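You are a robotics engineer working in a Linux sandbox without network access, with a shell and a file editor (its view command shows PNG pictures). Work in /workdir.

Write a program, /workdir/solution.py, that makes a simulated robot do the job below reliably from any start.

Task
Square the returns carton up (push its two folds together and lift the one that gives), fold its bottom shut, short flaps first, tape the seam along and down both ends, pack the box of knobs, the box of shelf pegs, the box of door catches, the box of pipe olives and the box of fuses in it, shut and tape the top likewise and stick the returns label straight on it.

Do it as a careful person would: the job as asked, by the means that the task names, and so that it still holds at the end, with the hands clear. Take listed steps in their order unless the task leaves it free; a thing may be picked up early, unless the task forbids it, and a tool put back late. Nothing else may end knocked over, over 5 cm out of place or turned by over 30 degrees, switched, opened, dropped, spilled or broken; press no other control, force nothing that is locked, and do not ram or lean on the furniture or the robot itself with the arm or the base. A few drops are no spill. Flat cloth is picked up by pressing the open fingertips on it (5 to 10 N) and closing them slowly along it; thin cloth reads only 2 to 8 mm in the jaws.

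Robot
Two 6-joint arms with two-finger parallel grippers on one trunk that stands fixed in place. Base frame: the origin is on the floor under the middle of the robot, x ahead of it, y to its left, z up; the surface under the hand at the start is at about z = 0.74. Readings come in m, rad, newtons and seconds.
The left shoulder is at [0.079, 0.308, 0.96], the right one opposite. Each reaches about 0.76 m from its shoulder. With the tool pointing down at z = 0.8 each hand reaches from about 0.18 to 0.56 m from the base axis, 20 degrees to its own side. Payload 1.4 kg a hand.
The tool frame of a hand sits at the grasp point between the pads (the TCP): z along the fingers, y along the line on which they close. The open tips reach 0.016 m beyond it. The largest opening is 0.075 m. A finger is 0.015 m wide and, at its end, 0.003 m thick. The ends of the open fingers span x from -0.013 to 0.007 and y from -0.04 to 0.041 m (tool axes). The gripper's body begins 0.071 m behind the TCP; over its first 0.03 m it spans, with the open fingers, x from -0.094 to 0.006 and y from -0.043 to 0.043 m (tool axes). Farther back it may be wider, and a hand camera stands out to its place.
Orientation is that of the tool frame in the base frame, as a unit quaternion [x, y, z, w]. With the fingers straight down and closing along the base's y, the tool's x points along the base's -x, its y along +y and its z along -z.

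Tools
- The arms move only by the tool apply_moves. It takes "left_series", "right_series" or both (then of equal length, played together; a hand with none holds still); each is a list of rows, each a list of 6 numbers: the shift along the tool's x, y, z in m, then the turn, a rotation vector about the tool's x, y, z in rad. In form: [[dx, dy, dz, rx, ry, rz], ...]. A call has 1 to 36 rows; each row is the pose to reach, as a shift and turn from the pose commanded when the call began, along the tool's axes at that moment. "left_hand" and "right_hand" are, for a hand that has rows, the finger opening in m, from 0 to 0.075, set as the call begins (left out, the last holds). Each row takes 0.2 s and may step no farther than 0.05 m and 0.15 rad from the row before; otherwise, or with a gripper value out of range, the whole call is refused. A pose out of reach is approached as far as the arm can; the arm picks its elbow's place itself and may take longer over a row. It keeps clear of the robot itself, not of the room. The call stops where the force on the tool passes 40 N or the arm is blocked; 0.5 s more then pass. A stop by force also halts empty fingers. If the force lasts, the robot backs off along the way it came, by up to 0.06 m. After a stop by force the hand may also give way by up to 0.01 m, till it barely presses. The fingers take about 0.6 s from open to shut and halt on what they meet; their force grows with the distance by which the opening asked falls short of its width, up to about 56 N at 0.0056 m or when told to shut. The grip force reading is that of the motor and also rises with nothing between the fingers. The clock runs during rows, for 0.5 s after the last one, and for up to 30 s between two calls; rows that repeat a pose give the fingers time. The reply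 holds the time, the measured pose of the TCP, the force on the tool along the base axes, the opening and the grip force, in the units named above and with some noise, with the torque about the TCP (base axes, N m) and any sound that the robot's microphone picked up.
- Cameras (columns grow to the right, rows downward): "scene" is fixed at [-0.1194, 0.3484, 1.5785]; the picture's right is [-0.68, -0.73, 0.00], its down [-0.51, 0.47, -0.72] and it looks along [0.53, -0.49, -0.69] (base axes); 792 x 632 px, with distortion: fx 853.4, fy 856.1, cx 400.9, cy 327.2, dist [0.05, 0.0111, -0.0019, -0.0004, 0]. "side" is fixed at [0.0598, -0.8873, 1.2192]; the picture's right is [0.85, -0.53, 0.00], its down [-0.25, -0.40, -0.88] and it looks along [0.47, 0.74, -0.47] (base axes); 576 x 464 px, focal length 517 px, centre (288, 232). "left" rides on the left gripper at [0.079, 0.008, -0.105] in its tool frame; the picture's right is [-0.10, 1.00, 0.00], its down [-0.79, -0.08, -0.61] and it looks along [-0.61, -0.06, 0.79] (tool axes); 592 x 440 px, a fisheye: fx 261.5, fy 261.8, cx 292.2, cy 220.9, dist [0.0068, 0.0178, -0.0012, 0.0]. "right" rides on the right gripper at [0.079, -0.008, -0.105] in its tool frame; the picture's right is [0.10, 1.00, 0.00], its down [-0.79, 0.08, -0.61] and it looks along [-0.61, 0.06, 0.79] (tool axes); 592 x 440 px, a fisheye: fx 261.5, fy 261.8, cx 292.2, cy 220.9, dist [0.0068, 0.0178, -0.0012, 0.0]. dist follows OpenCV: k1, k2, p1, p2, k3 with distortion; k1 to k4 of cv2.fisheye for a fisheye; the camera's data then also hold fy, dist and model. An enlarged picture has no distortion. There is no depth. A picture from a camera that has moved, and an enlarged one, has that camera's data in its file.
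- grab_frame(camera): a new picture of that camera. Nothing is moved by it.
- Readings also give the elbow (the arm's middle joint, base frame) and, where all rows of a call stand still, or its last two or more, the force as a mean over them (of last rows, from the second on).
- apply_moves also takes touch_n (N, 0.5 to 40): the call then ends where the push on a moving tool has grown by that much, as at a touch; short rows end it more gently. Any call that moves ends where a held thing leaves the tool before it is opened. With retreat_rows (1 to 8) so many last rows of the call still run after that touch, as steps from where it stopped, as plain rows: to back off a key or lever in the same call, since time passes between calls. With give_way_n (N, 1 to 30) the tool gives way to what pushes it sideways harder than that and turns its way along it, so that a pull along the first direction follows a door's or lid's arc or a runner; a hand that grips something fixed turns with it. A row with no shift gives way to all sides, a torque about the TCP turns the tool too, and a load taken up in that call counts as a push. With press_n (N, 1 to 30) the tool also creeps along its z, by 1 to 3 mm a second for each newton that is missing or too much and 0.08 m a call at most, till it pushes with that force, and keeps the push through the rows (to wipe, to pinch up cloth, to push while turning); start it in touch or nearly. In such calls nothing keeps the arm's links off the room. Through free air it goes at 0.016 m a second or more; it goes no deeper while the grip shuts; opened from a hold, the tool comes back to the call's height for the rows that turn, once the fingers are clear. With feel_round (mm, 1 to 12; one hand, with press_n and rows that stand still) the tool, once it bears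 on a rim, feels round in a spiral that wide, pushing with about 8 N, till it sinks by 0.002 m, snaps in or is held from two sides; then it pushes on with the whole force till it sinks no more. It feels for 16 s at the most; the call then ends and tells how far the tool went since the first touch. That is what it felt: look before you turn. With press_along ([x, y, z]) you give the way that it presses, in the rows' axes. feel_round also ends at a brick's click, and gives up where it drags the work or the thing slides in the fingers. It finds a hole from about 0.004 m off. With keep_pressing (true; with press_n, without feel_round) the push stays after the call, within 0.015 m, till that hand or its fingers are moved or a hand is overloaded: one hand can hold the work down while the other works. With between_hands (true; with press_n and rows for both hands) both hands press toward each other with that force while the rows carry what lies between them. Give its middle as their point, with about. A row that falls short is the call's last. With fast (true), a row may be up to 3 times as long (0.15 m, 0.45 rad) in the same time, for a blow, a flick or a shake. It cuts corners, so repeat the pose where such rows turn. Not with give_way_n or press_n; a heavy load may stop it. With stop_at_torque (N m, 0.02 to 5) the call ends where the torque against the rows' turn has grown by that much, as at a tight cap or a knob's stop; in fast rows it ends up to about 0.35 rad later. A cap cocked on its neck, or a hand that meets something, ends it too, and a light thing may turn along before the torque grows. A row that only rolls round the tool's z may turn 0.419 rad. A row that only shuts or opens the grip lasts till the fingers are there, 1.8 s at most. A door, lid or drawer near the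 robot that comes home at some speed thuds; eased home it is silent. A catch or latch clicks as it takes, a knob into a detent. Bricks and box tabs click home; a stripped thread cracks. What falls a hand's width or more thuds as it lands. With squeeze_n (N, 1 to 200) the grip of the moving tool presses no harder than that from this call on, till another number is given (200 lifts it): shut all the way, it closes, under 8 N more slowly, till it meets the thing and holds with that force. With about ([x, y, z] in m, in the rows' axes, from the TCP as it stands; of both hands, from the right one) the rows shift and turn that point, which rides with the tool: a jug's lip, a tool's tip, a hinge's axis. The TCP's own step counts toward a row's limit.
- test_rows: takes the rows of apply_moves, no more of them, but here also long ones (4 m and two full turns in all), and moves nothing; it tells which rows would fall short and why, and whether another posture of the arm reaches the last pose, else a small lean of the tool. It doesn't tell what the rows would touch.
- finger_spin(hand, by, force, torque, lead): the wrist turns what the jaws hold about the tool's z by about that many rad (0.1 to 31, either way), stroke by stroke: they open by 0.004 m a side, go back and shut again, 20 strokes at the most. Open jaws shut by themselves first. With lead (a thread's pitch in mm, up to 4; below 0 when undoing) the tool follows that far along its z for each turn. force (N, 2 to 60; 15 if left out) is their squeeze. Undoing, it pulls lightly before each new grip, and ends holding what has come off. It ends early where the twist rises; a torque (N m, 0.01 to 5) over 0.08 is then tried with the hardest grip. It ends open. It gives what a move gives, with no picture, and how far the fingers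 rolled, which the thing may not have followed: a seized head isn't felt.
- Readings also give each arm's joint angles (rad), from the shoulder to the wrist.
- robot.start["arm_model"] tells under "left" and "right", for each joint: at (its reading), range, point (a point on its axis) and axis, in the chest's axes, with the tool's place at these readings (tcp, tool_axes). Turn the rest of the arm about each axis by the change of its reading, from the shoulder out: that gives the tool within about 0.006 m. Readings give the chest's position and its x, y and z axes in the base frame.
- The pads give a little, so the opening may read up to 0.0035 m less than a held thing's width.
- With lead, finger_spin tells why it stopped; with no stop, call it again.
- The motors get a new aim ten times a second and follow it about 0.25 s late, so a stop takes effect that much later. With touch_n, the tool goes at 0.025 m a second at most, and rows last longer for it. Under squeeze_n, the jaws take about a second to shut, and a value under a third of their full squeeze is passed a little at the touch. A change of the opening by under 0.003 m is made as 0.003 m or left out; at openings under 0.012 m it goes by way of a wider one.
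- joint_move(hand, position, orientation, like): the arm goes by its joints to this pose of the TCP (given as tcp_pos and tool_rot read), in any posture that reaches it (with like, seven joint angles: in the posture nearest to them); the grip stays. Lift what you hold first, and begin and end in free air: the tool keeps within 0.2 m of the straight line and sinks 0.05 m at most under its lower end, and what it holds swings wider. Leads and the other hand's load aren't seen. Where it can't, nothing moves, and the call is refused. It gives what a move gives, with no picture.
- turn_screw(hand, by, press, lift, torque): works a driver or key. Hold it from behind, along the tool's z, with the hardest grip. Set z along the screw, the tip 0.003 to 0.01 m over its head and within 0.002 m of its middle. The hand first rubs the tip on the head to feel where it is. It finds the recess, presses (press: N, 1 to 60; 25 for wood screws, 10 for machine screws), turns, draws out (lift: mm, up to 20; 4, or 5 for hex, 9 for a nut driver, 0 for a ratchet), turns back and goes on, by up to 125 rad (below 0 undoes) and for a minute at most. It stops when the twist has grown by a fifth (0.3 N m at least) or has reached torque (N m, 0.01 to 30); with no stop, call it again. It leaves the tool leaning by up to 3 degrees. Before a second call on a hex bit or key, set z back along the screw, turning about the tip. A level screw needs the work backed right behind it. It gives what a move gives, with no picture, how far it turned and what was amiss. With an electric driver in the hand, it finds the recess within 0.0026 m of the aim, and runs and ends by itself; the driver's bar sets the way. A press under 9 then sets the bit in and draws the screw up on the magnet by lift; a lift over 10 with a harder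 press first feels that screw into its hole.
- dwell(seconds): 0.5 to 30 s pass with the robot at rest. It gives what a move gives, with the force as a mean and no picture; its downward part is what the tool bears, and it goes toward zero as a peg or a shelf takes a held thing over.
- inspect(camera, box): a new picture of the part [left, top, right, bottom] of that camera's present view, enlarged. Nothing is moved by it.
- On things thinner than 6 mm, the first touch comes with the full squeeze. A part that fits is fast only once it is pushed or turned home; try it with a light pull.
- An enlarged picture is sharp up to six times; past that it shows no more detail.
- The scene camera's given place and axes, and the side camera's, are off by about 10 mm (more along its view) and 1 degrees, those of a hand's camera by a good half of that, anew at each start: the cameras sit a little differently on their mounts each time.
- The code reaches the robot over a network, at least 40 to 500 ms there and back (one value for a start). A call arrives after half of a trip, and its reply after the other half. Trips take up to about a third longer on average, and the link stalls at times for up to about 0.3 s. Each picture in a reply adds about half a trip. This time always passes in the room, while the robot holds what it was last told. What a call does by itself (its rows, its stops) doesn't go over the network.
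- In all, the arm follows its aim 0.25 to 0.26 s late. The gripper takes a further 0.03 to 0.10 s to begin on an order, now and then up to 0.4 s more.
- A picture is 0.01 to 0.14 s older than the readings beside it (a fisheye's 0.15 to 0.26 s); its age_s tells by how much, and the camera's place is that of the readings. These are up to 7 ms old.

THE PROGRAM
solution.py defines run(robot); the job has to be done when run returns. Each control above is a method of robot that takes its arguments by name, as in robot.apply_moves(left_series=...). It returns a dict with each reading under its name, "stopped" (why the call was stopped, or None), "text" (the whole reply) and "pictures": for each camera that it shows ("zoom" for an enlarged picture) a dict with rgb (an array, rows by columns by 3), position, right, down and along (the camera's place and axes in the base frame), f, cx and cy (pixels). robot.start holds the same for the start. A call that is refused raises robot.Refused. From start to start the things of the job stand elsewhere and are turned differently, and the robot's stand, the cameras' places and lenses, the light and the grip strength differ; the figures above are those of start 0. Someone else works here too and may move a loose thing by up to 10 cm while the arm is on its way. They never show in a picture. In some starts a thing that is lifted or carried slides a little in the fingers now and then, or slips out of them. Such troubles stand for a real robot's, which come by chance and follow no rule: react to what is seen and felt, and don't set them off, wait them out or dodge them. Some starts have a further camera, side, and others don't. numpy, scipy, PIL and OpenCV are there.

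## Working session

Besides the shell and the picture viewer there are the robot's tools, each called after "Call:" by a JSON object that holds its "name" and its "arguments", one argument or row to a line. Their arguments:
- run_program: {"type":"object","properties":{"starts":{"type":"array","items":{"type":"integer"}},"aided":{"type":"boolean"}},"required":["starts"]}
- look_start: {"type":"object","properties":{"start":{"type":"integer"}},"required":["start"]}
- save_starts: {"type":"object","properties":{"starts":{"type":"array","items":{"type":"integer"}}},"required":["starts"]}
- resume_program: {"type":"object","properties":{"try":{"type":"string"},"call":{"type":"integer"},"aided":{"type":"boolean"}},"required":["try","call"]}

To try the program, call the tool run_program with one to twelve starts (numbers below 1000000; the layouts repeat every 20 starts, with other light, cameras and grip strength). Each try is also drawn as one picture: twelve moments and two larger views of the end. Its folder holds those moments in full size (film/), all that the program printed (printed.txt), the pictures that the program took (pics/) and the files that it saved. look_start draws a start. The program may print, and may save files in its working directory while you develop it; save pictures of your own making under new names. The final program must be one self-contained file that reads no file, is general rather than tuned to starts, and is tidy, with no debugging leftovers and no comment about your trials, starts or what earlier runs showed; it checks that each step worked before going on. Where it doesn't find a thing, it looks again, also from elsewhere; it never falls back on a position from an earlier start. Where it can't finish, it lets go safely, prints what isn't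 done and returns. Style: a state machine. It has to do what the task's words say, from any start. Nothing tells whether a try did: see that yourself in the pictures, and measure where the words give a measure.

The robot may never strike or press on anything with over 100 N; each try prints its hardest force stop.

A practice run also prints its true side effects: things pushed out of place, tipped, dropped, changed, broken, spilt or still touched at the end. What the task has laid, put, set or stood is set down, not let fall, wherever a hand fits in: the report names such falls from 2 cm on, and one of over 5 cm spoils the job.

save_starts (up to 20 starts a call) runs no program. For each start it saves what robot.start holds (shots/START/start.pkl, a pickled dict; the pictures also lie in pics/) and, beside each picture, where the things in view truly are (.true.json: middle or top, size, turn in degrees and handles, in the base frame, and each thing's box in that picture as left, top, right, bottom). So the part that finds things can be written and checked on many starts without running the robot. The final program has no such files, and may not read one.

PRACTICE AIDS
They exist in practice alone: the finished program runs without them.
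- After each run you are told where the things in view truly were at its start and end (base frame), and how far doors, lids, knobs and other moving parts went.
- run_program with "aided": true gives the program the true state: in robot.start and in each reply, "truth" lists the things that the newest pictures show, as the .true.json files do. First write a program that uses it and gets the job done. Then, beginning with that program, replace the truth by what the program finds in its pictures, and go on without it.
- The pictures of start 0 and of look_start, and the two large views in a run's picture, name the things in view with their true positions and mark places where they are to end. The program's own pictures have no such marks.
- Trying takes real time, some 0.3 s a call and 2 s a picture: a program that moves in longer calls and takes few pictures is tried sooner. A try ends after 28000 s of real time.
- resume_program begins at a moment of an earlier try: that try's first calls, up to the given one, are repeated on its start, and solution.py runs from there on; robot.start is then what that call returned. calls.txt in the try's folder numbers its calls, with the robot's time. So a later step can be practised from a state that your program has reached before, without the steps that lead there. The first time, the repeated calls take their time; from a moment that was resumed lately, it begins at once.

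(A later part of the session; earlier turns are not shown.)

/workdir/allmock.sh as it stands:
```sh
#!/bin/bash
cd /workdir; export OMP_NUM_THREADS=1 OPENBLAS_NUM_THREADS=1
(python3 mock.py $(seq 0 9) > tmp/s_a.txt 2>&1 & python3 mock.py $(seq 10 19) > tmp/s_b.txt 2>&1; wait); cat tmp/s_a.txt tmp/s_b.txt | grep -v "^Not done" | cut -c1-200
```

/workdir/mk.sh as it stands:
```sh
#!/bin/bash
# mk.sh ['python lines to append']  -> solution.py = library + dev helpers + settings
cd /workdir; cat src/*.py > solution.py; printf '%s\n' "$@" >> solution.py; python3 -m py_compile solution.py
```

```bash
cd /workdir && cat src/i_boxes.py src/m_job.py src/z_dev.py
```

```text
# ----------------------------------------------------------------------------
# The small boxes: out of the way first, into the carton later.
# ----------------------------------------------------------------------------
ANY_LEAN, UPRIGHT = rad([0, 15, 28, 37, 44, 50, 55]), rad([0, 6, 12])
BITE = 0.018

# Three boxes go side by side and two on top of them, all in the middle of the carton, where the short
# flaps don't reach. For each: its place across the carton, the box under it, and the hand's lean off the wall.
STOWAGE = {"knobs": (0.051, None, rad(12)), "shelf pegs": (-0.003, None, 0.0), "door catches": (-0.054, None, rad(-13)),
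           "pipe olives": (0.044, "knobs", rad(7)), "fuses": (-0.046, "door catches", rad(-8))}


def box_grips(box, leans, lengthwise=False, skews=(0,), stretch=(0,)):
    """Tool poses in a box's frame, the skews that they are taken with, and the opening for them.
    A stretched grip takes the box nearer to its top and to the end that faces the hand."""
    yaw, lean, roll, skew, stretch = choices(vec(0, math.pi) + lengthwise * SHUT, leans, (0, math.pi), skews, stretch)
    keep = (((lean > 0) | (roll == 0)) & ((lean > 0.7) | (stretch == 0)))[:, 0]
    back = stretch * (box.size[int(lengthwise)] / 2 - 0.012)
    p = times(box.size[2] / 2 - BITE + 0.006 * stretch + TIP[2] * np.cos(lean), Z) - times(back, heading(yaw))
    return pose(p, aimed(yaw, lean, roll))[keep], skew[keep], min(OPEN, box.size[1 - lengthwise] + 0.026)


def lean_of(T):
    return np.arccos(np.clip(-T[..., 2, 2], -1, 1))


class Boxing(Surveying):
    def rate_grips(self, hand, name, poses, opening, but=(), solid=()):
        """How well a hand can come down on a box in each of some poses."""
        return self.rate(hand, chained(hovering(poses, 0.06), poses), opening, ("table", name, *but), solid,
                         touched=self.room["table"])

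    def ways_to_pick(self, hand, name, leans, plain=False):
        """The best few ways for a hand to take a box, as (score, grip, opening, skew)."""
        box, ways = self.things[name], []
        for lengthwise in (False, True)[:1 if plain or box.size[0] > 0.066 else 2]:
            grips, skews, opening = box_grips(box, leans, lengthwise, rad([0, -12, 12] + [-24, 24] * (not lengthwise)), (0, 0.5, 1))
            room = self.rate_grips(hand, name, box.T @ pose(R=rot(Z, skews)) @ grips, opening)
            cost = lean_of(grips) + 3 * np.abs(skews) + 3 * lengthwise + 60 * norm(origin(grips)[..., :2])
            score = np.minimum(room, 0.012) - 0.003 * cost[:, 0] + self.whim(len(room))
            ways += [(score[k], grips[k, 0], opening, skews[k, 0]) for k in np.flatnonzero(room > 0.001)]
        return sorted(ways, key=lambda way: -way[0])

    def reach_of(self, hand, name, places, leans, **room):
        """How well a hand could take a box from each of some places."""
        grips, _, opening = box_grips(self.things[name], leans)
        poses = (places[:, None, None] @ grips).reshape(-1, 1, 4, 4)
        return self.rate_grips(hand, name, poses, opening, **room).reshape(len(places), len(grips)).max(1)

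    def spots(self, name, margin, but, also=()):
        """Free places on the table for a box."""
        box, ((front, _), (right, left)) = self.things[name], self.table
        x, y, yaw = choices(np.arange(front + 0.03, 0.7, 0.02), np.arange(max(right, -0.6), left, 0.02), rad(np.arange(0, 180, 30)))
        places = lying(x, y, origin(box.T)[2], yaw)[:, 0]
        gun = [(T, half + 0.04) for T, half in self.room[GUN]]
        places = places[self.free_places(box, places, margin, but, [*also, *gun])]
        return np.random.default_rng(0).permutation(places)[:900]

    def ranks(self, name, places, **room):
        """For a box at each of some places: 3 if the right hand can take it upright, 2 if it can by leaning,
        1 if only the left hand can, else 0."""
        ranks = np.zeros(len(places))
        for rank, hand, leans in ((3, "right", UPRIGHT[:2]), (2, "right", ANY_LEAN[1:]), (1, "left", ANY_LEAN)):
            left = np.flatnonzero(ranks == 0)
            ranks[left[self.reach_of(hand, name, places[left], leans, **room) > 0.004]] = rank
        return ranks

    def plan_shuttle(self, name, places, worth):
        """The best way to take a box to one of some places with one hand, as (score, hand, way, place)."""
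        places, worth = places[worth > 0], worth[worth > 0] - 0.01 * gap(places[worth > 0], self.things[name].T)[0]
        places, worth = np.concatenate([places, places @ pose(R=rot(Z, math.pi))]), np.tile(worth, 2)
        plans = [(-1, None, None, None)]
        for hand in HANDS * bool(len(places)):
            for way in self.ways_to_pick(hand, name, ANY_LEAN)[:8]:
                room = self.rate_grips(hand, name, (places @ way[1])[:, None], way[2])
                score = np.where(room > 0.003, way[0] + np.minimum(room, 0.015) + worth + 0.1, -1)
                plans.append((score.max(), hand, way, places[np.argmax(score)]))
        return max(plans, key=lambda plan: plan[0])

    def shuttle(self, name, plan):
        _, hand, (_, grip, opening, skew), place = plan
        note(f"  shuttle {name} by {hand} lean {deg(lean_of(grip)):.0f} skew {deg(skew):.0f} to", origin(place).round(3), deg(yaw_of(axis(place, 0))).round())  # DEV
        self.pick(hand, name, grip, opening, skew)
        self.put(hand, place, opening)

    def loose_boxes(self):
        return [name for name in BOXES if name in self.room]

    def make_room(self, zone, opened, but=()):
        """Moves the boxes out of some blocks, to where they can be taken while the open carton stands as given."""
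        def in_the_way(name):
            later = self.ranks(name, self.things[name].T[None], but=["carton", *BOXES], solid=opened.blocks())
            return off_blocks(spread(self.room[name]), zone).min() < 0.004 or not later[0]

        for _ in range(2 * len(BOXES)):
            waiting = [name for name in self.loose_boxes() if name not in but and in_the_way(name)]
            if not waiting:
                return
            for margin, name in [(margin, name) for margin in (0.028, 0.016) for name in waiting]:
                places = self.spots(name, margin, [name], zone)
                ranks = self.ranks(name, places, but=["carton"], solid=opened.blocks())
                plan = self.plan_shuttle(name, places, 0.01 * ranks)
                if plan[0] > 0:
                    self.shuttle(name, plan)
                    break
            else:
                zone = zone + [block(self.things[name].T, 0.28, 0.28, 0.2) for name in waiting]
        raise Trouble(f"there is no way to move the {waiting[0]} aside")

    def slot(self, name):
        """Where a box is to lie, in the carton's frame."""
        across, under, _ = STOWAGE[name]
        floor = BOARD / 2 - HINGE[0] + (self.things[under].size[2] if under else 0)
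        return pose((0, across, floor + self.things[name].size[2] / 2))

    def load(self):
        """The blocks of the boxes that are in the carton."""
        return [block(self.carton.T @ T, *self.things[name].size) for name, T in self.packed.items()]

    def lowering(self, name, grip):
        """Tool poses from over the flaps down to a box's place, for the box lying either way round."""
        across, _, lean = STOWAGE[name]
        size, slot = self.things[name].size, self.slot(name)
        half, pitch = choices((0, math.pi), np.linspace(-0.21, 0.21, 8 - 1))
        sink = np.array([0, 0.55, 0.8, 1])
        lift = (size[1] * abs(math.sin(lean)) + size[0] * np.abs(np.sin(pitch))) / 2
        top = HINGE[1] + FLAP + size[2] / 2 + 0.022
        p = vec(0, np.interp(sink, (0, 0.55, 1), (0.3, 0.6, 1)) * across, top + sink * (origin(slot)[2] + lift - top))
        R = rot(X, lean * np.interp(sink, (0, 0.55, 1), (0, 0.45, 1))) @ rot(Y, pitch) @ rot(Z, half)
        return self.carton.T @ pose(p, R) @ grip, np.abs(pitch[:, 0])

    def plan_packing(self, name, ways):
        """The best of some ways to take a box such that the right hand can set it in the carton, or None."""
        plans = []
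        for way in ways:
            poses, pitch = self.lowering(name, way[1])
            room = self.rate("right", poses, self.things[name].size[1], gripped=self.carton.blocks(), but=["carton"])
            score = np.where(room > -0.008, way[0] + np.minimum(room, 0.005) - 0.03 * pitch + 0.1, -1)
            plans.append((score.max(), way, int(np.argmax(score)), room[np.argmax(score)]))
        plan = max(plans, key=lambda plan: plan[0], default=(-1,))
        note("  packing", name, round(plan[0], 4), plan[2:])  # DEV
        return plan[1:3] if plan[0] > 0 else None

    def relay(self, name):
        """Brings a box to where the right hand can take it upright, or at least take it at all."""
        places = self.spots(name, 0.025, [name], [(T, half + 0.02) for T, half in self.room["carton"]])
        ranks = self.ranks(name, places)
        near = norm(origin(places) - SHOULDER["right"])
        within_reach = bool(self.ways_to_pick("right", name, ANY_LEAN))
        plan = self.plan_shuttle(name, places, (ranks > 1 + within_reach) * (0.03 * ranks - 0.05 * np.abs(near - 0.46)))
        if plan[0] > 0:
            self.shuttle(name, plan)
        else:
            self.make_room([block(self.things[name].T, 0.28, 0.28, 0.2)], self.carton, [name])

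    def pack(self, name):
        """Sets one box in its place in the carton."""
        for relays in range(4):
            plan = self.plan_packing(name, self.ways_to_pick("right", name, UPRIGHT, plain=True))
            if plan is not None:
                break
            if relays == 3:
                raise Trouble(f"the right hand can't pack the {name}")
            self.relay(name)
        (_, grip, opening, skew), k = plan
        self.pick("right", name, grip, opening, skew)
        self.approach("right", self.lowering(name, grip)[0][k], margin=0.018)
        self.confirm_carton()
        self.check_hold("right")
        poses, width = self.lowering(name, grip)[0][k], self.things[name].size[1]
        self.move({"right": chained(poses[:3], between(poses[2], poses[3], 0.6))})
        self.settle("right")
        self.move({"right": raised(poses[3], -0.003)}, speed=0.04, hold=1)
        short = origin(self.arms["right"].now)[2] - origin(poses[3])[2]
        note(f"  {name} short by {short:.4f}")  # DEV
        if short > 0.016:
            self.move({"right": poses[::-1]})
            raise Trouble(f"the {name} has met something in the carton")
        self.release("right", self.carton.T @ self.slot(name), width + 0.007)
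        del self.room[name]
        self.packed[name] = self.slot(name)
        self.move({"right": chained(backed(poses[3], 0.025), poses[1::-1])})
        self.check_packed(name)

    def look_inside(self, box):
        """A view of the place in the carton where a box should lie, and what may hide it there."""
        self.face("right", corners(box.blocks())[1::2], Z, 0.97)
        return [self.eyes.take("right")], [*self.carton.blocks(), *self.load()]

    def check_packed(self, name):
        """Sees how a box has come to lie in the carton."""
        box = self.things[name].placed(self.carton.T @ self.packed.pop(name))
        views, hiding = self.look_inside(box)
        fit = self.eyes.refine(box, views, doubt(0.005, 0.08, 0.003, 0.03), hiding, starts=(16, 1))
        self.show(f"packed {name}", views, fit)  # DEV
        self.packed[name] = inv(self.carton.T) @ (fit.thing.T if fit.share > 0.4 else box.T)
        if fit.share < 0.15:
            self.find(name)

    def find(self, name):
        """A box that isn't on the table, and was last over the carton, has gone into it."""
        x, y, _ = at(inv(self.carton.T), origin(self.things[name].T))
        try:
            super().find(name)
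            self.packed.pop(name, None)
        except Trouble:
            if name not in BOXES or self.state is not State.PACK or max(abs(x) - LENGTH / 2, abs(y) - WIDTH / 2) > 0.03:
                raise
            del self.room[name]
            self.packed.setdefault(name, self.slot(name))


# ----------------------------------------------------------------------------
# The job.
# ----------------------------------------------------------------------------
class State(enum.IntEnum):
    (SURVEY, CLEAR, SQUARE, STAND, BOTTOM_SHORT, BOTTOM_LONG, BOTTOM_TAPE, TURN, PACK,
     TOP_SHORT, TOP_LONG, TOP_TAPE, STOW, LABEL, DONE) = range(15)


AIMS = ("find the things", "make room for the carton", "square the carton up", "stand it on end",
        "fold the bottom's short flaps", "fold the bottom's long flaps", "tape the bottom", "turn the carton over",
        "pack the boxes", "fold the top's short flaps", "fold the top's long flaps", "tape the top",
        "put the tape gun back", "stick the label on")
TRIES = 5


class Job(Labelling):
    """Each state's step returns the state to go to, or None for the next one. A step that meets trouble is
    backed out of and tried again from what is seen then."""

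    def __init__(self, robot):
        super().__init__(robot)
        self.state = State.SURVEY
        self.tries = dict.fromkeys(State, 0)
        self.packed = {}
        self.label_in_hand = None

    @property
    def site(self):
        return self.top_site if self.state >= State.TURN else self.bottom_site

    def steps(self):
        return {State.SURVEY: self.survey, State.CLEAR: self.clear, State.SQUARE: self.square, State.STAND: self.stand,
                State.BOTTOM_SHORT: self.fold_short, State.BOTTOM_LONG: self.fold_long, State.BOTTOM_TAPE: self.seal,
                State.TURN: self.turn, State.PACK: self.pack_next,
                State.TOP_SHORT: self.fold_short, State.TOP_LONG: self.fold_long, State.TOP_TAPE: self.seal,
                State.STOW: self.stow_gun, State.LABEL: self.label}

    def run(self):
        while self.state is not State.DONE:
            if self.checkpoint(): return  # DEV
            try:
                self.state = self.steps()[self.state]() or State(self.state + 1)
            except (Trouble, self.robot.Refused) as trouble:
                print(f"While trying to {AIMS[self.state]}: {trouble}.")
                note("!!! TROUBLE", self.state.name, trouble)  # DEV
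                self.tries[self.state] += 1
                self.recover()
                if self.tries[self.state] >= TRIES:
                    return print("Not done:", "; ".join(AIMS[self.state:]) + ".")
                self.state = self.fall_back()
        self.checkpoint()  # DEV
        print("The carton is packed, taped and labelled.")

    def fall_back(self):
        """The state that suits the carton as it is seen after some trouble."""
        if self.state in (State.SQUARE, State.STAND) and self.carton.corner < rad(45):
            return State.CLEAR
        if self.state in (State.STAND, State.BOTTOM_SHORT, State.BOTTOM_LONG):
            return max(self.state, State.BOTTOM_SHORT) if self.on_end() else State.STAND
        return self.state

    def clear(self):
        self.bottom_site, self.top_site = self.choose_site(BOTTOM_SITES, 0.16), self.choose_site(TOP_SITES, 0.1)
        self.make_room(self.keep_out(), open_carton(self.top_site))

    def seal(self):
        self.tape()
        if not self.check_tape():
            raise Trouble("the tape has gaps")

    def turn(self):
        self.turn_over()
        if not self.on_end():
            raise Trouble("the carton isn't upright")

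    def pack_next(self):
        waiting = [name for name in BOXES if name not in self.packed]
        if waiting:
            self.centre()
            self.pack(waiting[0])
            return State.PACK

    def recover(self):
        """Takes the load off both hands, sets down what they hold, stands back and looks."""
        for step in (self.ease_off, self.set_down, self.look_again):
            try:
                step()
            except (Trouble, self.robot.Refused) as trouble:
                note("!!! in recovery", step.__name__, trouble)  # DEV
                print(f"While backing off: {trouble}.")

    def ease_off(self):
        self.move({hand: arm.now for hand, arm in self.arms.items()})
        empty = [hand for hand in HANDS if hand not in self.holding and not (hand == "left" and self.label_in_hand)]
        self.grip({hand: max(self.arms[hand].width, 0.03) for hand in empty if self.arms[hand].width > 0.0009} or {"left": self.arms["left"].width})
        for hand, arm in self.arms.items():
            if gaps_of(arm.balls(), self.blocks()) < 0.02:
                ways = chained(backed(arm.now, 0.05), hovering(arm.now, 0.06), raised(arm.now, 0.06))[:, None]
                self.move({hand: ways[np.argmax(self.rate(hand, ways, arm.width, held=arm.held))]})

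    def set_down(self):
        for hand, (name, grip, width) in list(self.holding.items()):
            if self.arms[hand].width < width - 0.008:
                del self.holding[hand]
                self.arms[hand].let_go()
                self.things[name] = self.things[name].placed(level(self.arms[hand].now @ inv(grip), origin(self.things[name].T)[2]))
                self.find(name)
            else:
                self.put(hand, self.things[name].T, min(OPEN, width + 0.024))

    def look_again(self):
        if self.state is not State.SURVEY:
            self.eyes.loosen(carton_doubt(0.008, 0.06, 0.04, dict.fromkeys(range(4), 0.1)))
            self.stand_back()
            self.watch()


def run(robot):
    Job(robot).run()


# ---- development only -------------------------------------------------------
np.set_printoptions(suppress=True, linewidth=200)
def dev_start():
    m = re.search(r"start(\d+)", os.getcwd()); return int(m.group(1)) if m else -1
def plain(o):
    if isinstance(o, enum.Enum): return ("@enum", o.name)
    if isinstance(o, dict): return ("@dict", [(plain(k), plain(v)) for k, v in o.items()])
    if isinstance(o, (list, tuple)): return ("@list" if isinstance(o, list) else "@tuple", [plain(v) for v in o])
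    if globals().get(type(o).__name__) is type(o) and type(o).__name__ != "Rotation":
        return ("@obj", type(o).__name__, {k: plain(v) for k, v in o.__dict__.items() if k not in ("robot", "motion", "tone", "rgb", "views_seen", "reply", "last", "truth") and not (k == "arms" and isinstance(o, Eyes))})
    return o
def unplain(o):
    if not isinstance(o, tuple): return o
    if o[0] == "@enum": return State[o[1]]
    if o[0] == "@dict": return {unplain(k): unplain(v) for k, v in o[1]}
    if o[0] == "@obj":
        x = object.__new__(globals()[o[1]]); x.__dict__.update({k: unplain(v) for k, v in o[2].items()}); return x
    return (list if o[0] == "@list" else tuple)(unplain(v) for v in o[1])
def dev_truth(self):
    T = getattr(self.eyes, "truth", {})
    c = T.get("returns carton")
    if not c: return ""
    return f" TRUE {c['centre']} yaw {c['yaw']} tilt {c['tilt']} " + " ".join("".join(w[0] for w in n.split()[2:]) + f"={t['now']:.0f}" for n, t in T.items() if "now" in t and "carton" in n and abs(t["now"]) > 3)
def show(self, label, views, fit):
    if fit is None: return note(f"  see {label}: nothing")
    t = fit.thing
    s = f"  see {label} [{self.calls()}] {'+'.join(v.camera[:2] for v in views)} share {fit.share:.2f} n {fit.count} " + "/".join(f"{(m > 0.3).mean():.2f}" if len(m) else "-" for m in fit.met)
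    if isinstance(t, Carton):
        s += f" p {origin(t.T).round(3)} wall {origin(t.wall(3)).round(3)} yaw {deg(yaw_of(axis(t.T, 0))):.1f} up {axis(t.T, 2)[2]:.2f} corner {deg(t.corner):.0f} flaps {[round(deg(t.flaps[1, k])) for k in range(4)]}" + ("" if label in ("learn", "flat") else dev_truth(self))
    else:
        s += f" p {at(t.T, GUN_MIDDLE if isinstance(t, Gun) else NOWHERE).round(3)} yaw {deg(yaw_of(axis(t.T, 0))):.1f}"
        for n, k in getattr(self.eyes, "truth", {}).items():
            if n.split()[-1] in label.split() and "carton" not in n: s += f" TRUE {k.get('centre')} {k.get('yaw')} {k.get('tilt')}"
    note(s)
    os.makedirs("see", exist_ok=True)
    name = f"see/{self.calls():04d}_{len(os.listdir('see')):03d}_{label.split(' shown')[0].replace(' ', '_')}"
    shown = [v for v in views if True][-4:] if len(views) != len(fit.cameras) else views
    ims = []
    for v in views[:16]:
        match = [T for T in fit.cameras if gap(T, v.T)[0] < 0.06 and gap(T, v.T)[1] < 0.25]
        if not match: continue
        T0, v.T = v.T, min(match, key=lambda T: gap(T, v.T)[0] + gap(T, v.T)[1])
        im = v.rgb.copy(); O = Outline(v, t, self.screens("carton") if isinstance(t, Carton) else (), spacing=6)
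        for p, k in zip(O.uv, O.met()): cv2.circle(im, tuple((p * 16).astype(int)), 18, (0, 255, 0) if k > 0.3 else (255, 0, 255), -1, cv2.LINE_AA, 4)
        v.T = T0
        ims.append(cv2.resize(im, (528, 420), interpolation=cv2.INTER_AREA))
    if ims: cv2.imwrite(name + ".jpg", np.hstack(ims[:4])[:, :, ::-1])
    if len(views) <= 4:
        with open(name + ".pkl", "wb") as f:
            pickle.dump({"job": plain(self), "views": plain(views), "fit": plain(t), "images": [cv2.imencode(".jpg", v.rgb, [cv2.IMWRITE_JPEG_QUALITY, 97, cv2.IMWRITE_JPEG_SAMPLING_FACTOR, cv2.IMWRITE_JPEG_SAMPLING_FACTOR_444])[1] for v in views]}, f)
def checkpoint(self):
    t = getattr(self, "reply", self.robot.start)["time_s"]
    note(f"=== {self.state.name} call {self.calls()} t={t:.1f} real {time.time() - T_REAL:.0f}")
    with open(f"cp_{self.calls():04d}_{self.state.name}.pkl", "wb") as f: pickle.dump({"t": t, "call": self.calls(), "job": plain(self)}, f)
    return self.state.name in STOP
Job.show, Job.checkpoint = show, checkpoint
T_REAL = time.time()
def revive(data, robot):
    job = unplain(data); job.robot = robot; job.eyes.motion, job.eyes.arms = job, job.arms
    return job
def run(robot):
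    import traceback
    robot.no_side = dev_start() // 20 % 2 == 1 and NO_SIDE
    job = None
    if robot.start["time_s"] > 0:
        found = []
        for f in glob.glob(f"/workdir/runs/{RESUME}*_start{dev_start()}/cp_*.pkl"):
            call = int(os.path.basename(f).split("_")[1])
            try: t = [float(l.split()[1]) for l in open(os.path.dirname(f) + "/calls.txt") if l.split()[0] == str(call)]
            except OSError: continue
            if t and abs(t[0] - robot.start["time_s"]) < 2.5: found.append(f)
        f = max(found); d = pickle.load(open(f, "rb"))
        job = revive(d["job"], robot); job.base = d["call"]; job.tries = dict.fromkeys(State, 0); note("resumed", f)
    else: job = Job(robot)
    try: (EXPERIMENT or Job.run)(job)
    except Exception: note("!!! CRASH", traceback.format_exc()); raise
STOP, NO_SIDE, EXPERIMENT, RESUME = (), True, None, ""
```

```bash
cd /workdir && cat src/k_tape.py src/l_label.py && cat mock.py
```

```text
# ----------------------------------------------------------------------------
# Taping. The right hand draws the gun over the carton from its +x end to its -x end, the handle leading,
# while the left hand holds the flaps and the carton down.
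# ----------------------------------------------------------------------------
END = LENGTH / 2 + BOARD
DOWN_THE_END = 0.052
STEADYING = vec(0, -2.5, -13)


def handle_grip(place, lean, side, cant=0.0):
    """The tool in the gun's frame, leaning toward the roller and canted round the handle.
    Its camera is on the roller's side, or (-1) on the other."""
    R = rot(X, cant) @ axes(vec(np.sin(lean), 0, -np.cos(lean)), x=times(side, X))
    return pose(vec(place, HANDLE[1], 0.008 * np.abs(cant) - 0.002), R)


HANDLE_OPENING = 0.054
WORKING_GRIP = handle_grip(-0.19, rad(22), 1)


def gun_at(carton, x, z, tilt):
    """The gun with its roller at a place in the plane of the seam, its handle raised by some angle (degrees)."""
    ahead = vec(np.cos(rad(tilt)), 0, -np.sin(rad(tilt)))
    side = vec(np.sin(rad(tilt)), 0, np.cos(rad(tilt)))
    return carton.T @ pose(vec(x, 0, z), columns(ahead, side, np.cross(ahead, side)))


def gun_way(first, last):
    """Places and tilts of the gun: up the first end, along the top and down the other end, for the cut."""
    x = vec(END + ROLLER, END + ROLLER, 0.075, 0, ROLLER - END, -END - ROLLER, -END - ROLLER)
    z = vec(LID - DOWN_THE_END, LID, LID + ROLLER, LID + ROLLER, LID + ROLLER, LID - DOWN_THE_END, LID - DOWN_THE_END)
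    return x, z, vec(first, first, first - 20, (first + last) / 2 - 10, last + 10, last, 60)


class Taping(Folding):
    def rate_handle(self, poses):
        """How well the right hand can come down on the lying gun in each of some poses."""
        return self.rate("right", chained(over(poses, 0.07), poses), HANDLE_OPENING, ("table", GUN), gripped=self.room["table"])

    def shift_gun(self, places, worth):
        """Carries the gun close over the table, in whatever grip serves, to the best of some places."""
        def way(place, share):
            return between(self.things[GUN].T @ pose(HANDLE), place @ pose(HANDLE), share) @ pose(-HANDLE)

        place, lean, side, cant = choices((-0.195, -0.235, -0.275), rad([-22, -10, 0, 10, 22, 34, 46]), (1, -1), rad([0, -12, -26, -40]))
        grips, gun, arm = handle_grip(place, lean, side, cant), self.things[GUN], self.arms["right"]
        picks = self.rate_handle(gun.T @ grips)
        picks[gaps_of(arm.balls(arm.linkage.inverse(gun.T @ grips[:, 0])[0], 0.02), [], gripped=gun.bounds()) < -0.008] = -1
        ease = np.minimum(picks, 0.01) + (0.2 * place + 0.05 * cant - 0.015 * np.abs(lean))[:, 0]
        plans = [(-1,)]
        for i in [i for i in np.argsort(-ease) if picks[i] > 0.003]:
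            room = np.minimum(self.rate_handle(places[:, None] @ grips[i]),
                              self.rate("right", way(places[:, None], vec(0.25, 0.5, 0.75)) @ grips[i], 0.02, ("table", GUN)))
            score = np.where(room > 0.003, ease[i] + np.minimum(room, 0.012) + worth + 1, -1)
            if score.max(initial=-1) > 0:
                plans.append((score.max(), i, np.argmax(score)))
            if len(plans) > 8:
                break
        _, i, k = plans[best(np.array([plan[0] for plan in plans]), "shift the gun")]
        note("  gun to", origin(places[k]).round(3), deg(yaw_of(axis(places[k], 0))).round(), place[i], deg(lean[i]), side[i], deg(cant[i]))  # DEV
        self.grasp("right", GUN, grips[i, 0], HANDLE_OPENING)
        poses = raised(way(places[k], np.linspace(0, 1, 9)) @ grips[i, 0], 0.012)
        self.move({"right": poses}, speed=0.08, turn=0.5, hold=1)
        self.leave("right", places[k], HANDLE_OPENING)

    def gun_places(self, reach, turns):
        """Free places for the gun round the one where it was found, and how far they are from that."""
        line = np.linspace(-reach, reach, 15 if reach > 0.03 else 5)
        dx, dy, turn = choices(line, line, turns)
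        middle = self.gun_home @ pose(GUN_MIDDLE)
        places = (shifted(middle, vec(dx, dy, 0)) @ pose(R=rot(Z, turn)) @ pose(-GUN_MIDDLE))[:, 0]
        zone = [block(site, LENGTH + 0.3, WIDTH + 0.15, 0.3) for site in (self.bottom_site, self.top_site) if reach > 0.03]
        free = self.free_places(self.things[GUN], places, 0.015, [GUN], zone)
        return places[free], (np.hypot(dx, dy) + 0.08 * np.abs(turn))[free, 0]

    def resting_places(self):
        """Places where the gun can be taken and laid down in the working grip."""
        places, far = self.gun_places(0.22, rad(np.arange(0, 101, 10)))
        room = self.rate_handle(places[:, None] @ WORKING_GRIP)
        return places[room > 0.008], (np.minimum(room, 0.018) - 0.1 * far)[room > 0.008]

    def take_gun(self):
        for _ in range(3):
            if self.rate_handle(self.things[GUN].T @ WORKING_GRIP[None, None])[0] < 0.004:
                self.shift_gun(*self.resting_places())
        self.pick("right", GUN, WORKING_GRIP, HANDLE_OPENING)

    def lay_gun(self):
        places, worth = self.resting_places()
        self.put("right", places[best(worth + 1, "lay the gun down")], HANDLE_OPENING)

    def stow_gun(self):
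        """Puts the gun back as it was found."""
        for _ in range(3):
            distance, angle = gap(self.things[GUN].T @ pose(GUN_MIDDLE), self.gun_home @ pose(GUN_MIDDLE))
            if distance < 0.026 and angle < rad(14):
                return
            places, far = self.gun_places(0.014, rad([-8, -4, 0, 4, 8]))
            self.shift_gun(places, -0.6 * far)
        raise Trouble("the gun isn't back in its place")

    def plan_taping(self, carton):
        """The gun's tilts at the two ends, and the left hand's holds across the seam and beside it."""
        shut, right, left = carton.folded(range(4), SHUT), self.arms["right"], self.arms["left"]
        balls = Gun().balls()
        held = np.column_stack([at(inv(WORKING_GRIP), balls[:, :3]), balls[:, 3]])
        first, last = choices((95, 100, 105, 110), (20, 25, 30, 35))
        poses = gun_at(carton, *(np.broadcast_to(v, (len(first), 1, 7))[:, 0] for v in gun_way(first, last))) @ WORKING_GRIP
        room = self.rate("right", poses, 0.02, ["carton", GUN], touched=shut.blocks(), held=held)
        k = int(np.argmax(np.minimum(room, 0.012) - 0.0002 * (np.abs(first - 105) + np.abs(last - 30))[:, 0]))
        middles, radii = right.linkage.balls(right.linkage.inverse(poses[k])[0], 0.02, held)

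        def hold(poses, width, force, stages, cost, **exempt):
            other = middles[stages].reshape(-1, 3), np.tile(radii, len(middles[stages]))
            wrench = np.append(along(carton.T, force), NOWHERE)
            room = np.minimum(self.rate("left", chained(raised(poses, 0.07), poses), width, ["carton", GUN], other=other, **exempt),
                              self.rate("left", poses, width, list(self.room), wrench=wrench))
            told = left.bearing(poses[:, 0], wrench)[1]
            strain = left.strain(poses[:, 0], told)
            room, fine = np.minimum(room, 0.13 - 0.11 * strain), room > -0.01
            P, sizes = left.balls(told[fine])
            room[fine] = np.minimum(room[fine], off_balls(P[:, :BODY.start], sizes[:BODY.start], *other))
            i = int(np.argmax(2 * np.minimum(room, 0.016) - 0.014 * strain - cost[:, 0]))
            return room[i], inv(carton.T) @ poses[i, 0]

        x, lean, tip, turn, face = choices((-0.01, -0.03, -0.05, -0.07), rad(np.arange(0, 46, 5)), rad([-8, 0, 8]), rad([-15, 0, 15]), (0, math.pi))
        across = hold(carton.T @ tip_at(vec(x, 0, LID), rot(X, tip) @ aimed(turn, lean, face)), OPEN, -18 * Z, slice(3),
                      0.05 * np.abs(x + 0.03) + 0.02 * np.abs(tip) + 0.015 * np.abs(turn), gripped=shut.blocks())
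        x, yaw, lean, roll = choices((-0.08, -0.06, -0.04, -0.02), rad(np.arange(-130, -29, 10)),
                                     rad(np.arange(30, 66, 7)), rad(np.arange(-180, 180, 30)))
        beside = hold(tip_at(at(carton.T, vec(x, 0.064, LID)), aimed(yaw, lean, roll)), 0, STEADYING, slice(2, None),
                      0.2 * np.abs(x + 0.02), touched=shut.blocks())
        note("  taping", first[k], last[k], room[k].round(3), across[0].round(3), origin(across[1]).round(3), axis(across[1], 2).round(2), beside[0].round(3), origin(beside[1]).round(3), axis(beside[1], 2).round(2))  # DEV
        return min(room[k], across[0], beside[0]), (first[k, 0], last[k, 0]), across[1], beside[1]

    def hold_flaps(self, hold):
        """Presses both long flaps down with the open left hand, then narrows it to the seam."""
        self.travel({"left": raised(self.carton.T @ hold, 0.085)}, {"left": OPEN}, margin=0.015)
        self.confirm_carton(["left"])
        T = self.carton.T @ hold
        self.move({"left": raised(T, 0.07)})
        self.settle("left")
        self.move({"left": Path(raised(T, vec(0.045, 0.02, 0)), times(vec(2, 10, 18), -Z))}, speed=0.06)
        self.move({"left": Path(T, -15 * Z)}, grip={"left": 0.03}, hold=3)
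        self.eyes.expect(self.carton.folded(range(4), SHUT), carton_doubt(0.005, 0.04, 0.03))
        if self.off_course("left")[2] > 0.015:
            raise Trouble("the flaps haven't gone down")

    def gauge_gun(self):
        """Looks at the gun in the hand, for where its roller is."""
        name, grip, width = self.holding["right"]
        tool = self.arms["right"].now
        gun = HeldGun(tool, grip)
        views = self.views(corners(gun.bounds()))
        for view in views:
            view.screen = view.screen[:-len(self.arms["right"].held)]
        fit = self.eyes.refine(gun, views, vec(0.003, 0.001, 0.003, 0.01, 0.05, 0.01), self.screens(), starts=(30, 4, 1))
        self.show("gauge", views, fit)  # DEV
        note("  roller in hand off by", (1000 * at(inv(gun.T), origin(fit.thing.T))).round(1))  # DEV
        if fit.share > 0.4:
            self.holding["right"] = name, inv(fit.thing.T) @ tool, width

    def tape(self):
        """One strip: up the first end, along the seam, down the other end, and the cut."""
        if "right" not in self.holding:
            self.watch()
            self.centre()
            self.take_gun()
        score, (first, last), across, beside = self.plan_taping(self.carton)
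        best(np.array([score + 0.004]), "tape the carton where it stands")
        arm = self.arms["right"]

        def roller():
            p = at(inv(self.carton.T) @ arm.now @ inv(self.holding["right"][1]), NOWHERE)
            note("    roller", (1000 * p).round(), self.heard)  # DEV
            return p

        def draw(x, z, tilt, push=NOWHERE, speed=0.04, lead=NOWHERE, **options):
            grip = self.holding["right"][1]
            poses = shifted(gun_at(self.carton, np.atleast_1d(x), z, np.asarray(tilt, float)) @ grip, along(self.carton.T, lead))
            self.move({"right": Path(poses, along(self.carton.T, push), origin(inv(grip)))}, speed, 0.45, **options)
            self.check_hold("right")

        def roll(places, z, lead):
            """Rolls along the seam from place to place, steering by where the roller has got to."""
            for x in places:
                draw(x, z, np.interp(x, xs[4:0:-1], tilts[4:0:-1]), -7.5 * Z, 0.05, lead)
                lead = np.clip(lead + (vec(x, 0, 0) - roller()) * (0.8, 0.6, 0), -0.02, 0.02)
            return lead

        xs, zs, tilts = gun_way(first, last)
        self.approach("right", gun_at(self.carton, xs[:3] + vec(0.035, 0, 0), zs[:3], tilts[:3]) @ WORKING_GRIP, margin=0.018)
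        self.hold_flaps(across)
        self.gauge_gun()
        self.watch()
        draw(xs[0] + 0.012, zs[0], first)
        self.settle("right")
        draw(xs[0] - 0.006, zs[0], first)
        x, self.heard = roller()[0], []
        draw(x, zs[0], first, -5 * X, speed=0.08, hold=1)
        draw(x, LID - 0.012, first, -5 * X, hold=1)
        roller()  # DEV
        draw(x, roller()[2], first, speed=0.08)
        draw(vec(x + 0.004, x, END - 0.012), vec(LID, LID + 0.026, LID + 0.022), first - vec(0, 5, 10), speed=0.06)
        self.settle("right")
        draw(END - 0.012, zs[2] - 0.006, first - 10)
        z = roller()[2]
        draw(END - 0.012, z, first - 10, vec(-1, 0, -8), speed=0.08, hold=1)
        lead = roll((0.085, xs[2] - 0.01), z, NOWHERE)
        self.shift_hold(beside)
        lead = roll((0.025, -0.015, -0.055, -0.085, -0.1, xs[4]), z, lead)
        draw(roller()[0], z, tilts[4], speed=0.08)
        self.eyes.loosen(carton_doubt(0.003, 0.02))
        self.watch(["left"])
        draw(vec(-END, xs[5] - 0.012, xs[5] - 0.01), vec(z + 0.008, z, LID - 0.012), last, speed=0.06)
        self.settle("right")
        draw(xs[5] + 0.006, LID - 0.012, last)
        x = roller()[0]
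        draw(x, LID - 0.012, last, 5 * X, speed=0.08, hold=1)
        draw(x, zs[5], last, 5 * X, hold=1)
        roller()  # DEV
        self.cut(lambda tilt, force: draw(roller()[0], zs[5], tilt, force * X, speed=0.05))
        draw(vec(x, x - 0.03, x - 0.035), vec(zs[5], zs[5], LID + 0.04), 55, speed=0.08)
        self.lift_left()
        self.stand_back(["left"])
        self.lay_gun()

    def lift_left(self):
        T = self.arms["left"].now
        self.move({"left": chained(T, raised(T, 0.055))}, speed=0.12)

    def shift_hold(self, beside):
        """Takes the left hand off the seam and presses the carton down beside it."""
        self.lift_left()
        self.travel({"left": raised(self.carton.T @ beside, 0.035)}, {"left": 0}, margin=0.012)
        self.eyes.loosen(carton_doubt(0.003, 0.02, flaps=dict.fromkeys(LONG, 0.06)))
        self.watch(["left"])
        T = self.carton.T @ beside
        self.move({"left": Path(chained(raised(T, 0.02), T, T), times(vec(0, 0, 1), along(self.carton.T, STEADYING)))}, speed=0.08)

    def cut(self, tilt_to):
        """Tilts the gun against the end till its blade is heard to part the tape."""
        self.heard = []
        for tilt, force in ((45, 4), (56, 5), (66, 6), (75, 6)):
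            tilt_to(tilt, force)
            if "snap" in self.heard:
                return

    def taped_shares(self):
        """How much of the seam, and of its way down each end, shows tape."""
        carton, shares = self.carton, []
        down = LID - np.arange(0.006, 0.036, 0.003)
        for part, hand, normal in ((vec(np.arange(0.006 - END, END - 0.005, 0.004), 0, LID), "right", Z),
                                   (vec(END, 0, down), "right", X), (vec(-END, 0, down), "left", -X)):
            P = at(carton.T, part[:, None] + times(vec(-0.012, 0.012, -0.05, 0.05), Y) + 0.002 * normal)
            self.face(hand, P[::4, 0], along(carton.T, normal), 0.7)
            tones, seen = self.eyes.take(hand).sample(P, carton.blocks())
            strength = norm(tones[..., 1:])
            more = strength[:, :2].mean(1) - np.median(strength[:, 2:][seen[:, 2:]]) if seen[:, 2:].any() else 0
            shares.append(np.mean((more > 0.18)[seen[:, :2].all(1)]) if seen[:, :2].all(1).any() else 0.0)
            note("  tape", "".join("?" if not s else str(int(np.clip(10 * m, 0, 9))) for m, s in zip(more + 0 * strength[:, 0], seen[:, :2].all(1))))  # DEV
        return shares

    def check_tape(self):
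        self.eyes.loosen(carton_doubt(0.006, 0.05, flaps=dict.fromkeys(LONG, 0.04)))
        self.watch()
        seam, *ends = self.taped_shares()
        note("  taped", np.round([seam, *ends], 2))  # DEV
        return seam > 0.9 and min(ends) > 0.6 and self.least(LONG) > 80


# ----------------------------------------------------------------------------
# The label. The left hand carries it by its free end, the right fingertip presses it on.
# ----------------------------------------------------------------------------
LABEL_BITE = vec(-0.04, 0, 0)


def label_grip(pitch, skew, face, droop=0.0):
    """The tool in the label's frame with the jaws above and below its free end, the whole tipped by droop."""
    R = rot(Y, droop) @ rot(Z, skew) @ axes(vec(np.cos(pitch), 0, -np.sin(pitch)), y=times(face, Z))
    return tip_at(LABEL_BITE, R)


class Labelling(Taping):
    def label_place(self, side):
        return self.carton.T @ pose(vec(0, 0.044 * side, LID + 0.001))

    def plan_label(self):
        """The left hand's grip on the label, the long flap that it goes on, and the right hand's tool axes."""
        pitch, skew, face, side = choices(rad([12, 16, 20, 25]), rad(np.arange(-30, 31, 10)), (1, -1), (1, -1))
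        taking = self.things[LABEL].T @ label_grip(pitch, skew, face)
        laying = raised(self.label_place(side) @ label_grip(pitch, skew, face, rad([-5, 15])), vec(0.08, 0.006))
        room = np.minimum(self.rate("left", chained(backed(taking, 0.045), taking, raised(taking, 0.1)), 0.03, [LABEL],
                                    touched=self.room[LABEL][1:]),
                          self.rate("left", chained(laying, backed(laying[:, 1:], 0.05)), 0.012, ["carton"], touched=self.carton.blocks()))
        cost = 0.01 * np.abs(pitch - rad(15)) + 0.012 * np.abs(skew)
        k = best(np.where(room > -0.002, np.minimum(room, 0.008) - cost[:, 0] + 0.1, -1), "carry the label")
        yaw, lean, roll = choices(rad(np.arange(-60, 140, 20)), rad(np.arange(10, 51, 10)), rad(np.arange(-180, 180, 30)))
        dabs = tip_at(at(self.label_place(side[k, 0]), vec((0.036, 0.036, -0.04), 0, (0, 0.04, 0))), aimed(yaw, lean, roll))
        room = np.minimum(*(self.rate("right", poses, 0, ["carton"], touched=self.carton.blocks(), other=other) for poses, other in (
            (dabs[:, :2], self.swept("left", laying[k, 1:], 0.012)), (dabs[:, 2:], None))))
        i = best(np.minimum(room, 0.012) - 0.006 * lean[:, 0] + 0.008, "press the label on")
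        note("  label", deg(pitch[k]), deg(skew[k]), face[k], side[k], deg(yaw[i]), deg(lean[i]), deg(roll[i]))  # DEV
        return (pitch[k, 0], skew[k, 0], face[k, 0]), side[k, 0], dabs[i, 0, :3, :3]

    def peel_label(self, style):
        def taking():
            return self.things[LABEL].T @ label_grip(*style)

        self.approach("left", chained(backed(taking(), 0.05), taking()), 0.03, margin=0.015)
        if not self.confirm(LABEL, "left"):
            raise Moved("the label's feeder has moved")
        label, T = self.things[LABEL], taking()
        self.move({"left": shifted(T, -0.03 * axis(label.T, 0))})
        self.settle("left")
        self.move({"left": T}, speed=0.05)
        self.settle("left")
        self.grip({"left": 0}, squeeze_n=30)
        self.move({"left": shifted(T, along(label.T, vec((-0.005, -0.015, -0.03, -0.04), 0, (0.02, 0.045, 0.08, 0.12))))}, speed=0.05)
        self.room[LABEL] = self.room[LABEL][1:]
        self.arms["left"].take(0.0, NOWHERE, np.array([(*at(inv(label_grip(*style)), (x, 0, -0.015)), 0.04) for x in (-0.01, 0.03)]))
        self.label_in_hand = style

    def dab(self, R, place, x):
        """Presses the right fingertip on the label at some places along it, without wiping."""
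        for T in tip_at(at(place, vec(x, 0, 0)), R):
            self.move({"right": Path(chained(raised(T, 0.015), T, T, T, raised(T, 0.015)), times(vec(0, 0, 6, 0, 0), -Z))}, speed=0.07)

    def label(self):
        self.watch()
        style, side, R = self.plan_label()
        self.peel_label(style)

        def laying(height, droop):
            return raised(self.label_place(side) @ label_grip(*style, rad(droop)), height)

        self.approach("left", chained(laying(0.08, -5), laying(0.006, 15)), margin=0.015)
        self.eyes.loosen(carton_doubt(0.003, 0.015))
        self.watch()
        place = self.label_place(side)
        self.move({"left": laying(0.06, -5)})
        self.settle("left", within=0.001)
        self.move({"left": laying(vec(0.04, 0.022, 0.006), vec(-5, 3, 15))}, speed=0.04)
        self.arms["left"].let_go()
        far = tip_at(at(place, (0.036, 0, 0)), R)
        self.travel({"right": raised(far, 0.04)}, {"right": 0}, margin=0.012)
        self.move({"right": Path(chained(far, far), times(vec(0, 6), -Z))}, speed=0.06)
        self.grip({"left": 0.012})
        self.label_in_hand = None
        away = -axis(place, 0)
        self.move({"left": shifted(laying(0.012, 10), 0.045 * away)}, speed=0.03)
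        self.move({"left": shifted(laying(0.08, 5), 0.08 * away), "right": chained(far, raised(far, 0.015))})
        self.approach("right", raised(tip_at(at(place, vec((0, -0.04), 0, 0)), R), 0.015), margin=0.01)
        self.dab(R, place, (0, -0.04))
        self.move({"right": raised(self.arms["right"].goal, 0.05)})
        self.stand_back()
        self.check_label(side)

    def check_label(self, side):
        self.eyes.loosen(carton_doubt(0.004, 0.03))
        self.watch()
        fit = self.eyes.refine(Label().placed(self.label_place(side)), self.views_seen, doubt(0.01, 0.15), starts=(40, 4, 1))
        self.show("label", self.views_seen, fit)  # DEV
        off = inv(self.label_place(side)) @ fit.thing.T
        note("  label off", origin(off).round(3), deg(yaw_of(axis(off, 0))).round(1))  # DEV
        if fit.share < 0.4:
            raise Trouble("the label isn't seen on the carton")
        if abs(yaw_of(axis(off, 0))) > rad(10):
            print("The label lies askew.")
"""Planning dry run with fake vision: python3 mock.py START... (uses src/)"""
import sys,os,glob,time,traceback
sys.path.insert(0,'/workdir')
import devlib as D
exec(''.join(open(f).read() for f in sorted(glob.glob('/workdir/src/*.py'))))
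LEFT=[.33,.23,.31,.33,.28,.32,.27,.39,.29,.37,.32,.42,.22,.37,.28,.32,.32,.40,.33,.32]
class Refused(Exception): pass
class Robot:
    Refused=Refused
    def __init__(s,i): s.start=D.start(i);s._n=1;s.t=0;s.pics=0
    def dwell(s,seconds): s.t+=seconds
    def apply_moves(s,**k):
        n=max(len(k.get(h+'_series',[])) for h in HANDS);assert 0<n<=36;s._n+=1;s.t+=0.2*n+0.8
        for h in HANDS:
            if h+'_hand' in k:
                w=k[h+'_hand'];assert 0<=w<=0.075;s.job.arms[h].width=w if w>0 else s.job.between
        return {'stopped':None,'time_s':s.t}
class Mock(Job):
    between=0.0004
    def read(s,r):
        s.reply=r
        for a in s.arms.values():
            a.readings=(a.meant+a.linkage.give*a.sent)/(1+a.linkage.give)
            spare=np.minimum(a.meant-JOINT_LOW,JOINT_HIGH-a.meant).min()
            if spare<0.0: note('!!! limit',a.hand,a.meant.round(2))
        s.heard+=['snap']
        return r
    def move(s,paths,*a,**k):
        for h,p in paths.items():
            P=p.poses if isinstance(p,Path) else np.reshape(p,(-1,4,4));m=s.arms[h].linkage.inverse(P)[1].min()
            if m<0.0: note('!!! REACH',h,round(m,2),traceback.extract_stack()[-2].name,traceback.extract_stack()[-2].lineno)
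        return Job.move(s,paths,*a,**k)
    def trace(s,*a): pass
    def show(s,*a): pass
    def checkpoint(s):
        note(f'=== {s.state.name} t={s.robot.t:.0f} calls {s.robot._n} pics {s.robot.pics} cpu {time.time()-s.t0:.0f}');return s.state.name in STOP
    def survey(s):
        T=D.truth(s.i);c=T['returns carton'];R=rot(Z,rad(c['yaw']))@rot(X,SHUT)
        s.eyes.expect(Carton(pose(vec(*c['centre'][:2],0.7436)+R@heading(FLAT)*0.085,R),FLAT),np.zeros(15))
        g=GUNS[s.i];front=g['table'][0][0];left=LEFT[s.i]
        s.table=(front,0.9),(left-1.18,left)
        s.room['card']=g['card'] or [block(lying(front+0.45,-0.38,TABLE,0)@pose(R=rot(Y,rad(12)))@pose((0.1,0,0.16)),0.2,0.46,0.36)]
        for n in BOXES:
            t=T['box of '+n];s.enter(n,Box(n).placed(lying(*t['centre'],rad(t['yaw']))))
        t=T['returns label'];s.enter(LABEL,Label().placed(lying(*t['centre'],rad(t['yaw']+90))))
        s.enter(GUN,Gun().placed(g['gun']));s.gun_home=g['gun'];s.robot.t+=45;s.robot.pics+=18
    def watch(s,hands=HANDS,shapes=None): s.robot.pics+=3
    def confirm(s,n,h): s.robot.pics+=3;return True
    def grasp(s,hand,name,grip,*a):
        s.between=np.abs(axis(grip,1))@(2*s.things[name].bounds()[0][1]);Job.grasp(s,hand,name,grip,*a);s.between=0.0004
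    def pinch(s,h): s.between=0.003;Job.pinch(s,h);s.between=0.0004
    def check_packed(s,n): s.look_inside.__func__ and s.face('right',corners(s.things[n].placed(s.carton.T@s.packed[n]).blocks())[1::2],Z,0.97);s.robot.pics+=1
    def gauge_gun(s): s.robot.pics+=3
    def check_tape(s):
        for h,p,n in(('right',vec(0,0,LID),Z),('right',vec(END,0,0.03),X),('left',vec(-END,0,0.03),-X)): s.face(h,at(s.carton.T,p)[None],along(s.carton.T,n),0.7)
        return True
    def check_label(s,side): pass
    def recover(s):
        tb=traceback.extract_tb(sys.exc_info()[2]);print(' > '.join(f.name for f in tb[1:]));pickle.dump(plain(s),open('fail.pkl','wb'))
        s.tries[s.state]=99
GUNS=pickle.load(open('/workdir/tmp/guns.pkl','rb'))
TRIES=4
def main():
    STOP=os.environ.get('STOP','').split()
    for i in map(int,sys.argv[1:]):
        os.makedirs(f'/workdir/tmp/mock/{i}',exist_ok=True);os.chdir(f'/workdir/tmp/mock/{i}');os.system('rm -f trace.txt')
        r=Robot(i);j=Mock(r);r.job=j;j.i=i;j.t0=time.time();print(i,end=' ')
        try: j.run()
        except Exception: print(traceback.format_exc()[-600:])
        sys.stdout.flush()

def plot(j,extra=(),S=520):
    im=np.full((int(.75*S),int(1.0*S),3),255,np.uint8)
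    def px(P): return np.stack([(0.45-P[...,1])*S,(0.85-P[...,0])*S],-1).round().astype(np.int32)
    def poly(b,c,fill=False):
        h=cv2.convexHull(px(corners([b])))
        cv2.fillConvexPoly(im,h,c) if fill else cv2.polylines(im,[h],True,c,1,cv2.LINE_AA)
    (f,_),(r,l)=j.table;poly(block(pose(((f+.9)/2,(r+l)/2,0)),.9-f,l-r,1),(225,240,250),True)
    for h in HANDS: cv2.circle(im,tuple(px(SHOULDER[h]).tolist()),int(.48*S),(170,170,170),1)
    col={'knobs':(160,0,130),'shelf pegs':(0,150,0),'door catches':(0,120,255),'pipe olives':(220,80,0),'fuses':(0,200,220)}
    for n,B in j.room.items():
        if n in FIXTURES: continue
        for b in B: poly(b,col.get(n,(80,80,80)),n in col)
    for b,c in extra: poly(b,c)
    cv2.putText(im,str(j.i),(5,20),0,.7,(0,0,0),2);return im
if __name__=='__main__': main()
```

```bash
cd /workdir && ./mk.sh && cat tmp/dev_a.py && ./allmock.sh
```

```text
TRIES=2
_ct=Job.check_tape
Job.check_tape=lambda self:(_ct(self),True)[1]
0 The carton is packed, taped and labelled.
1 The carton is packed, taped and labelled.
2 The carton is packed, taped and labelled.
3 The carton is packed, taped and labelled.
4 The carton is packed, taped and labelled.
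5 The carton is packed, taped and labelled.
6 The carton is packed, taped and labelled.
7 The carton is packed, taped and labelled.
8 The carton is packed, taped and labelled.
9 The carton is packed, taped and labelled.
10 The carton is packed, taped and labelled.
11 The carton is packed, taped and labelled.
12 The carton is packed, taped and labelled.
13 The carton is packed, taped and labelled.
14 The carton is packed, taped and labelled.
15 The carton is packed, taped and labelled.
16 The carton is packed, taped and labelled.
17 The carton is packed, taped and labelled.
18 The carton is packed, taped and labelled.
19 The carton is packed, taped and labelled.
```

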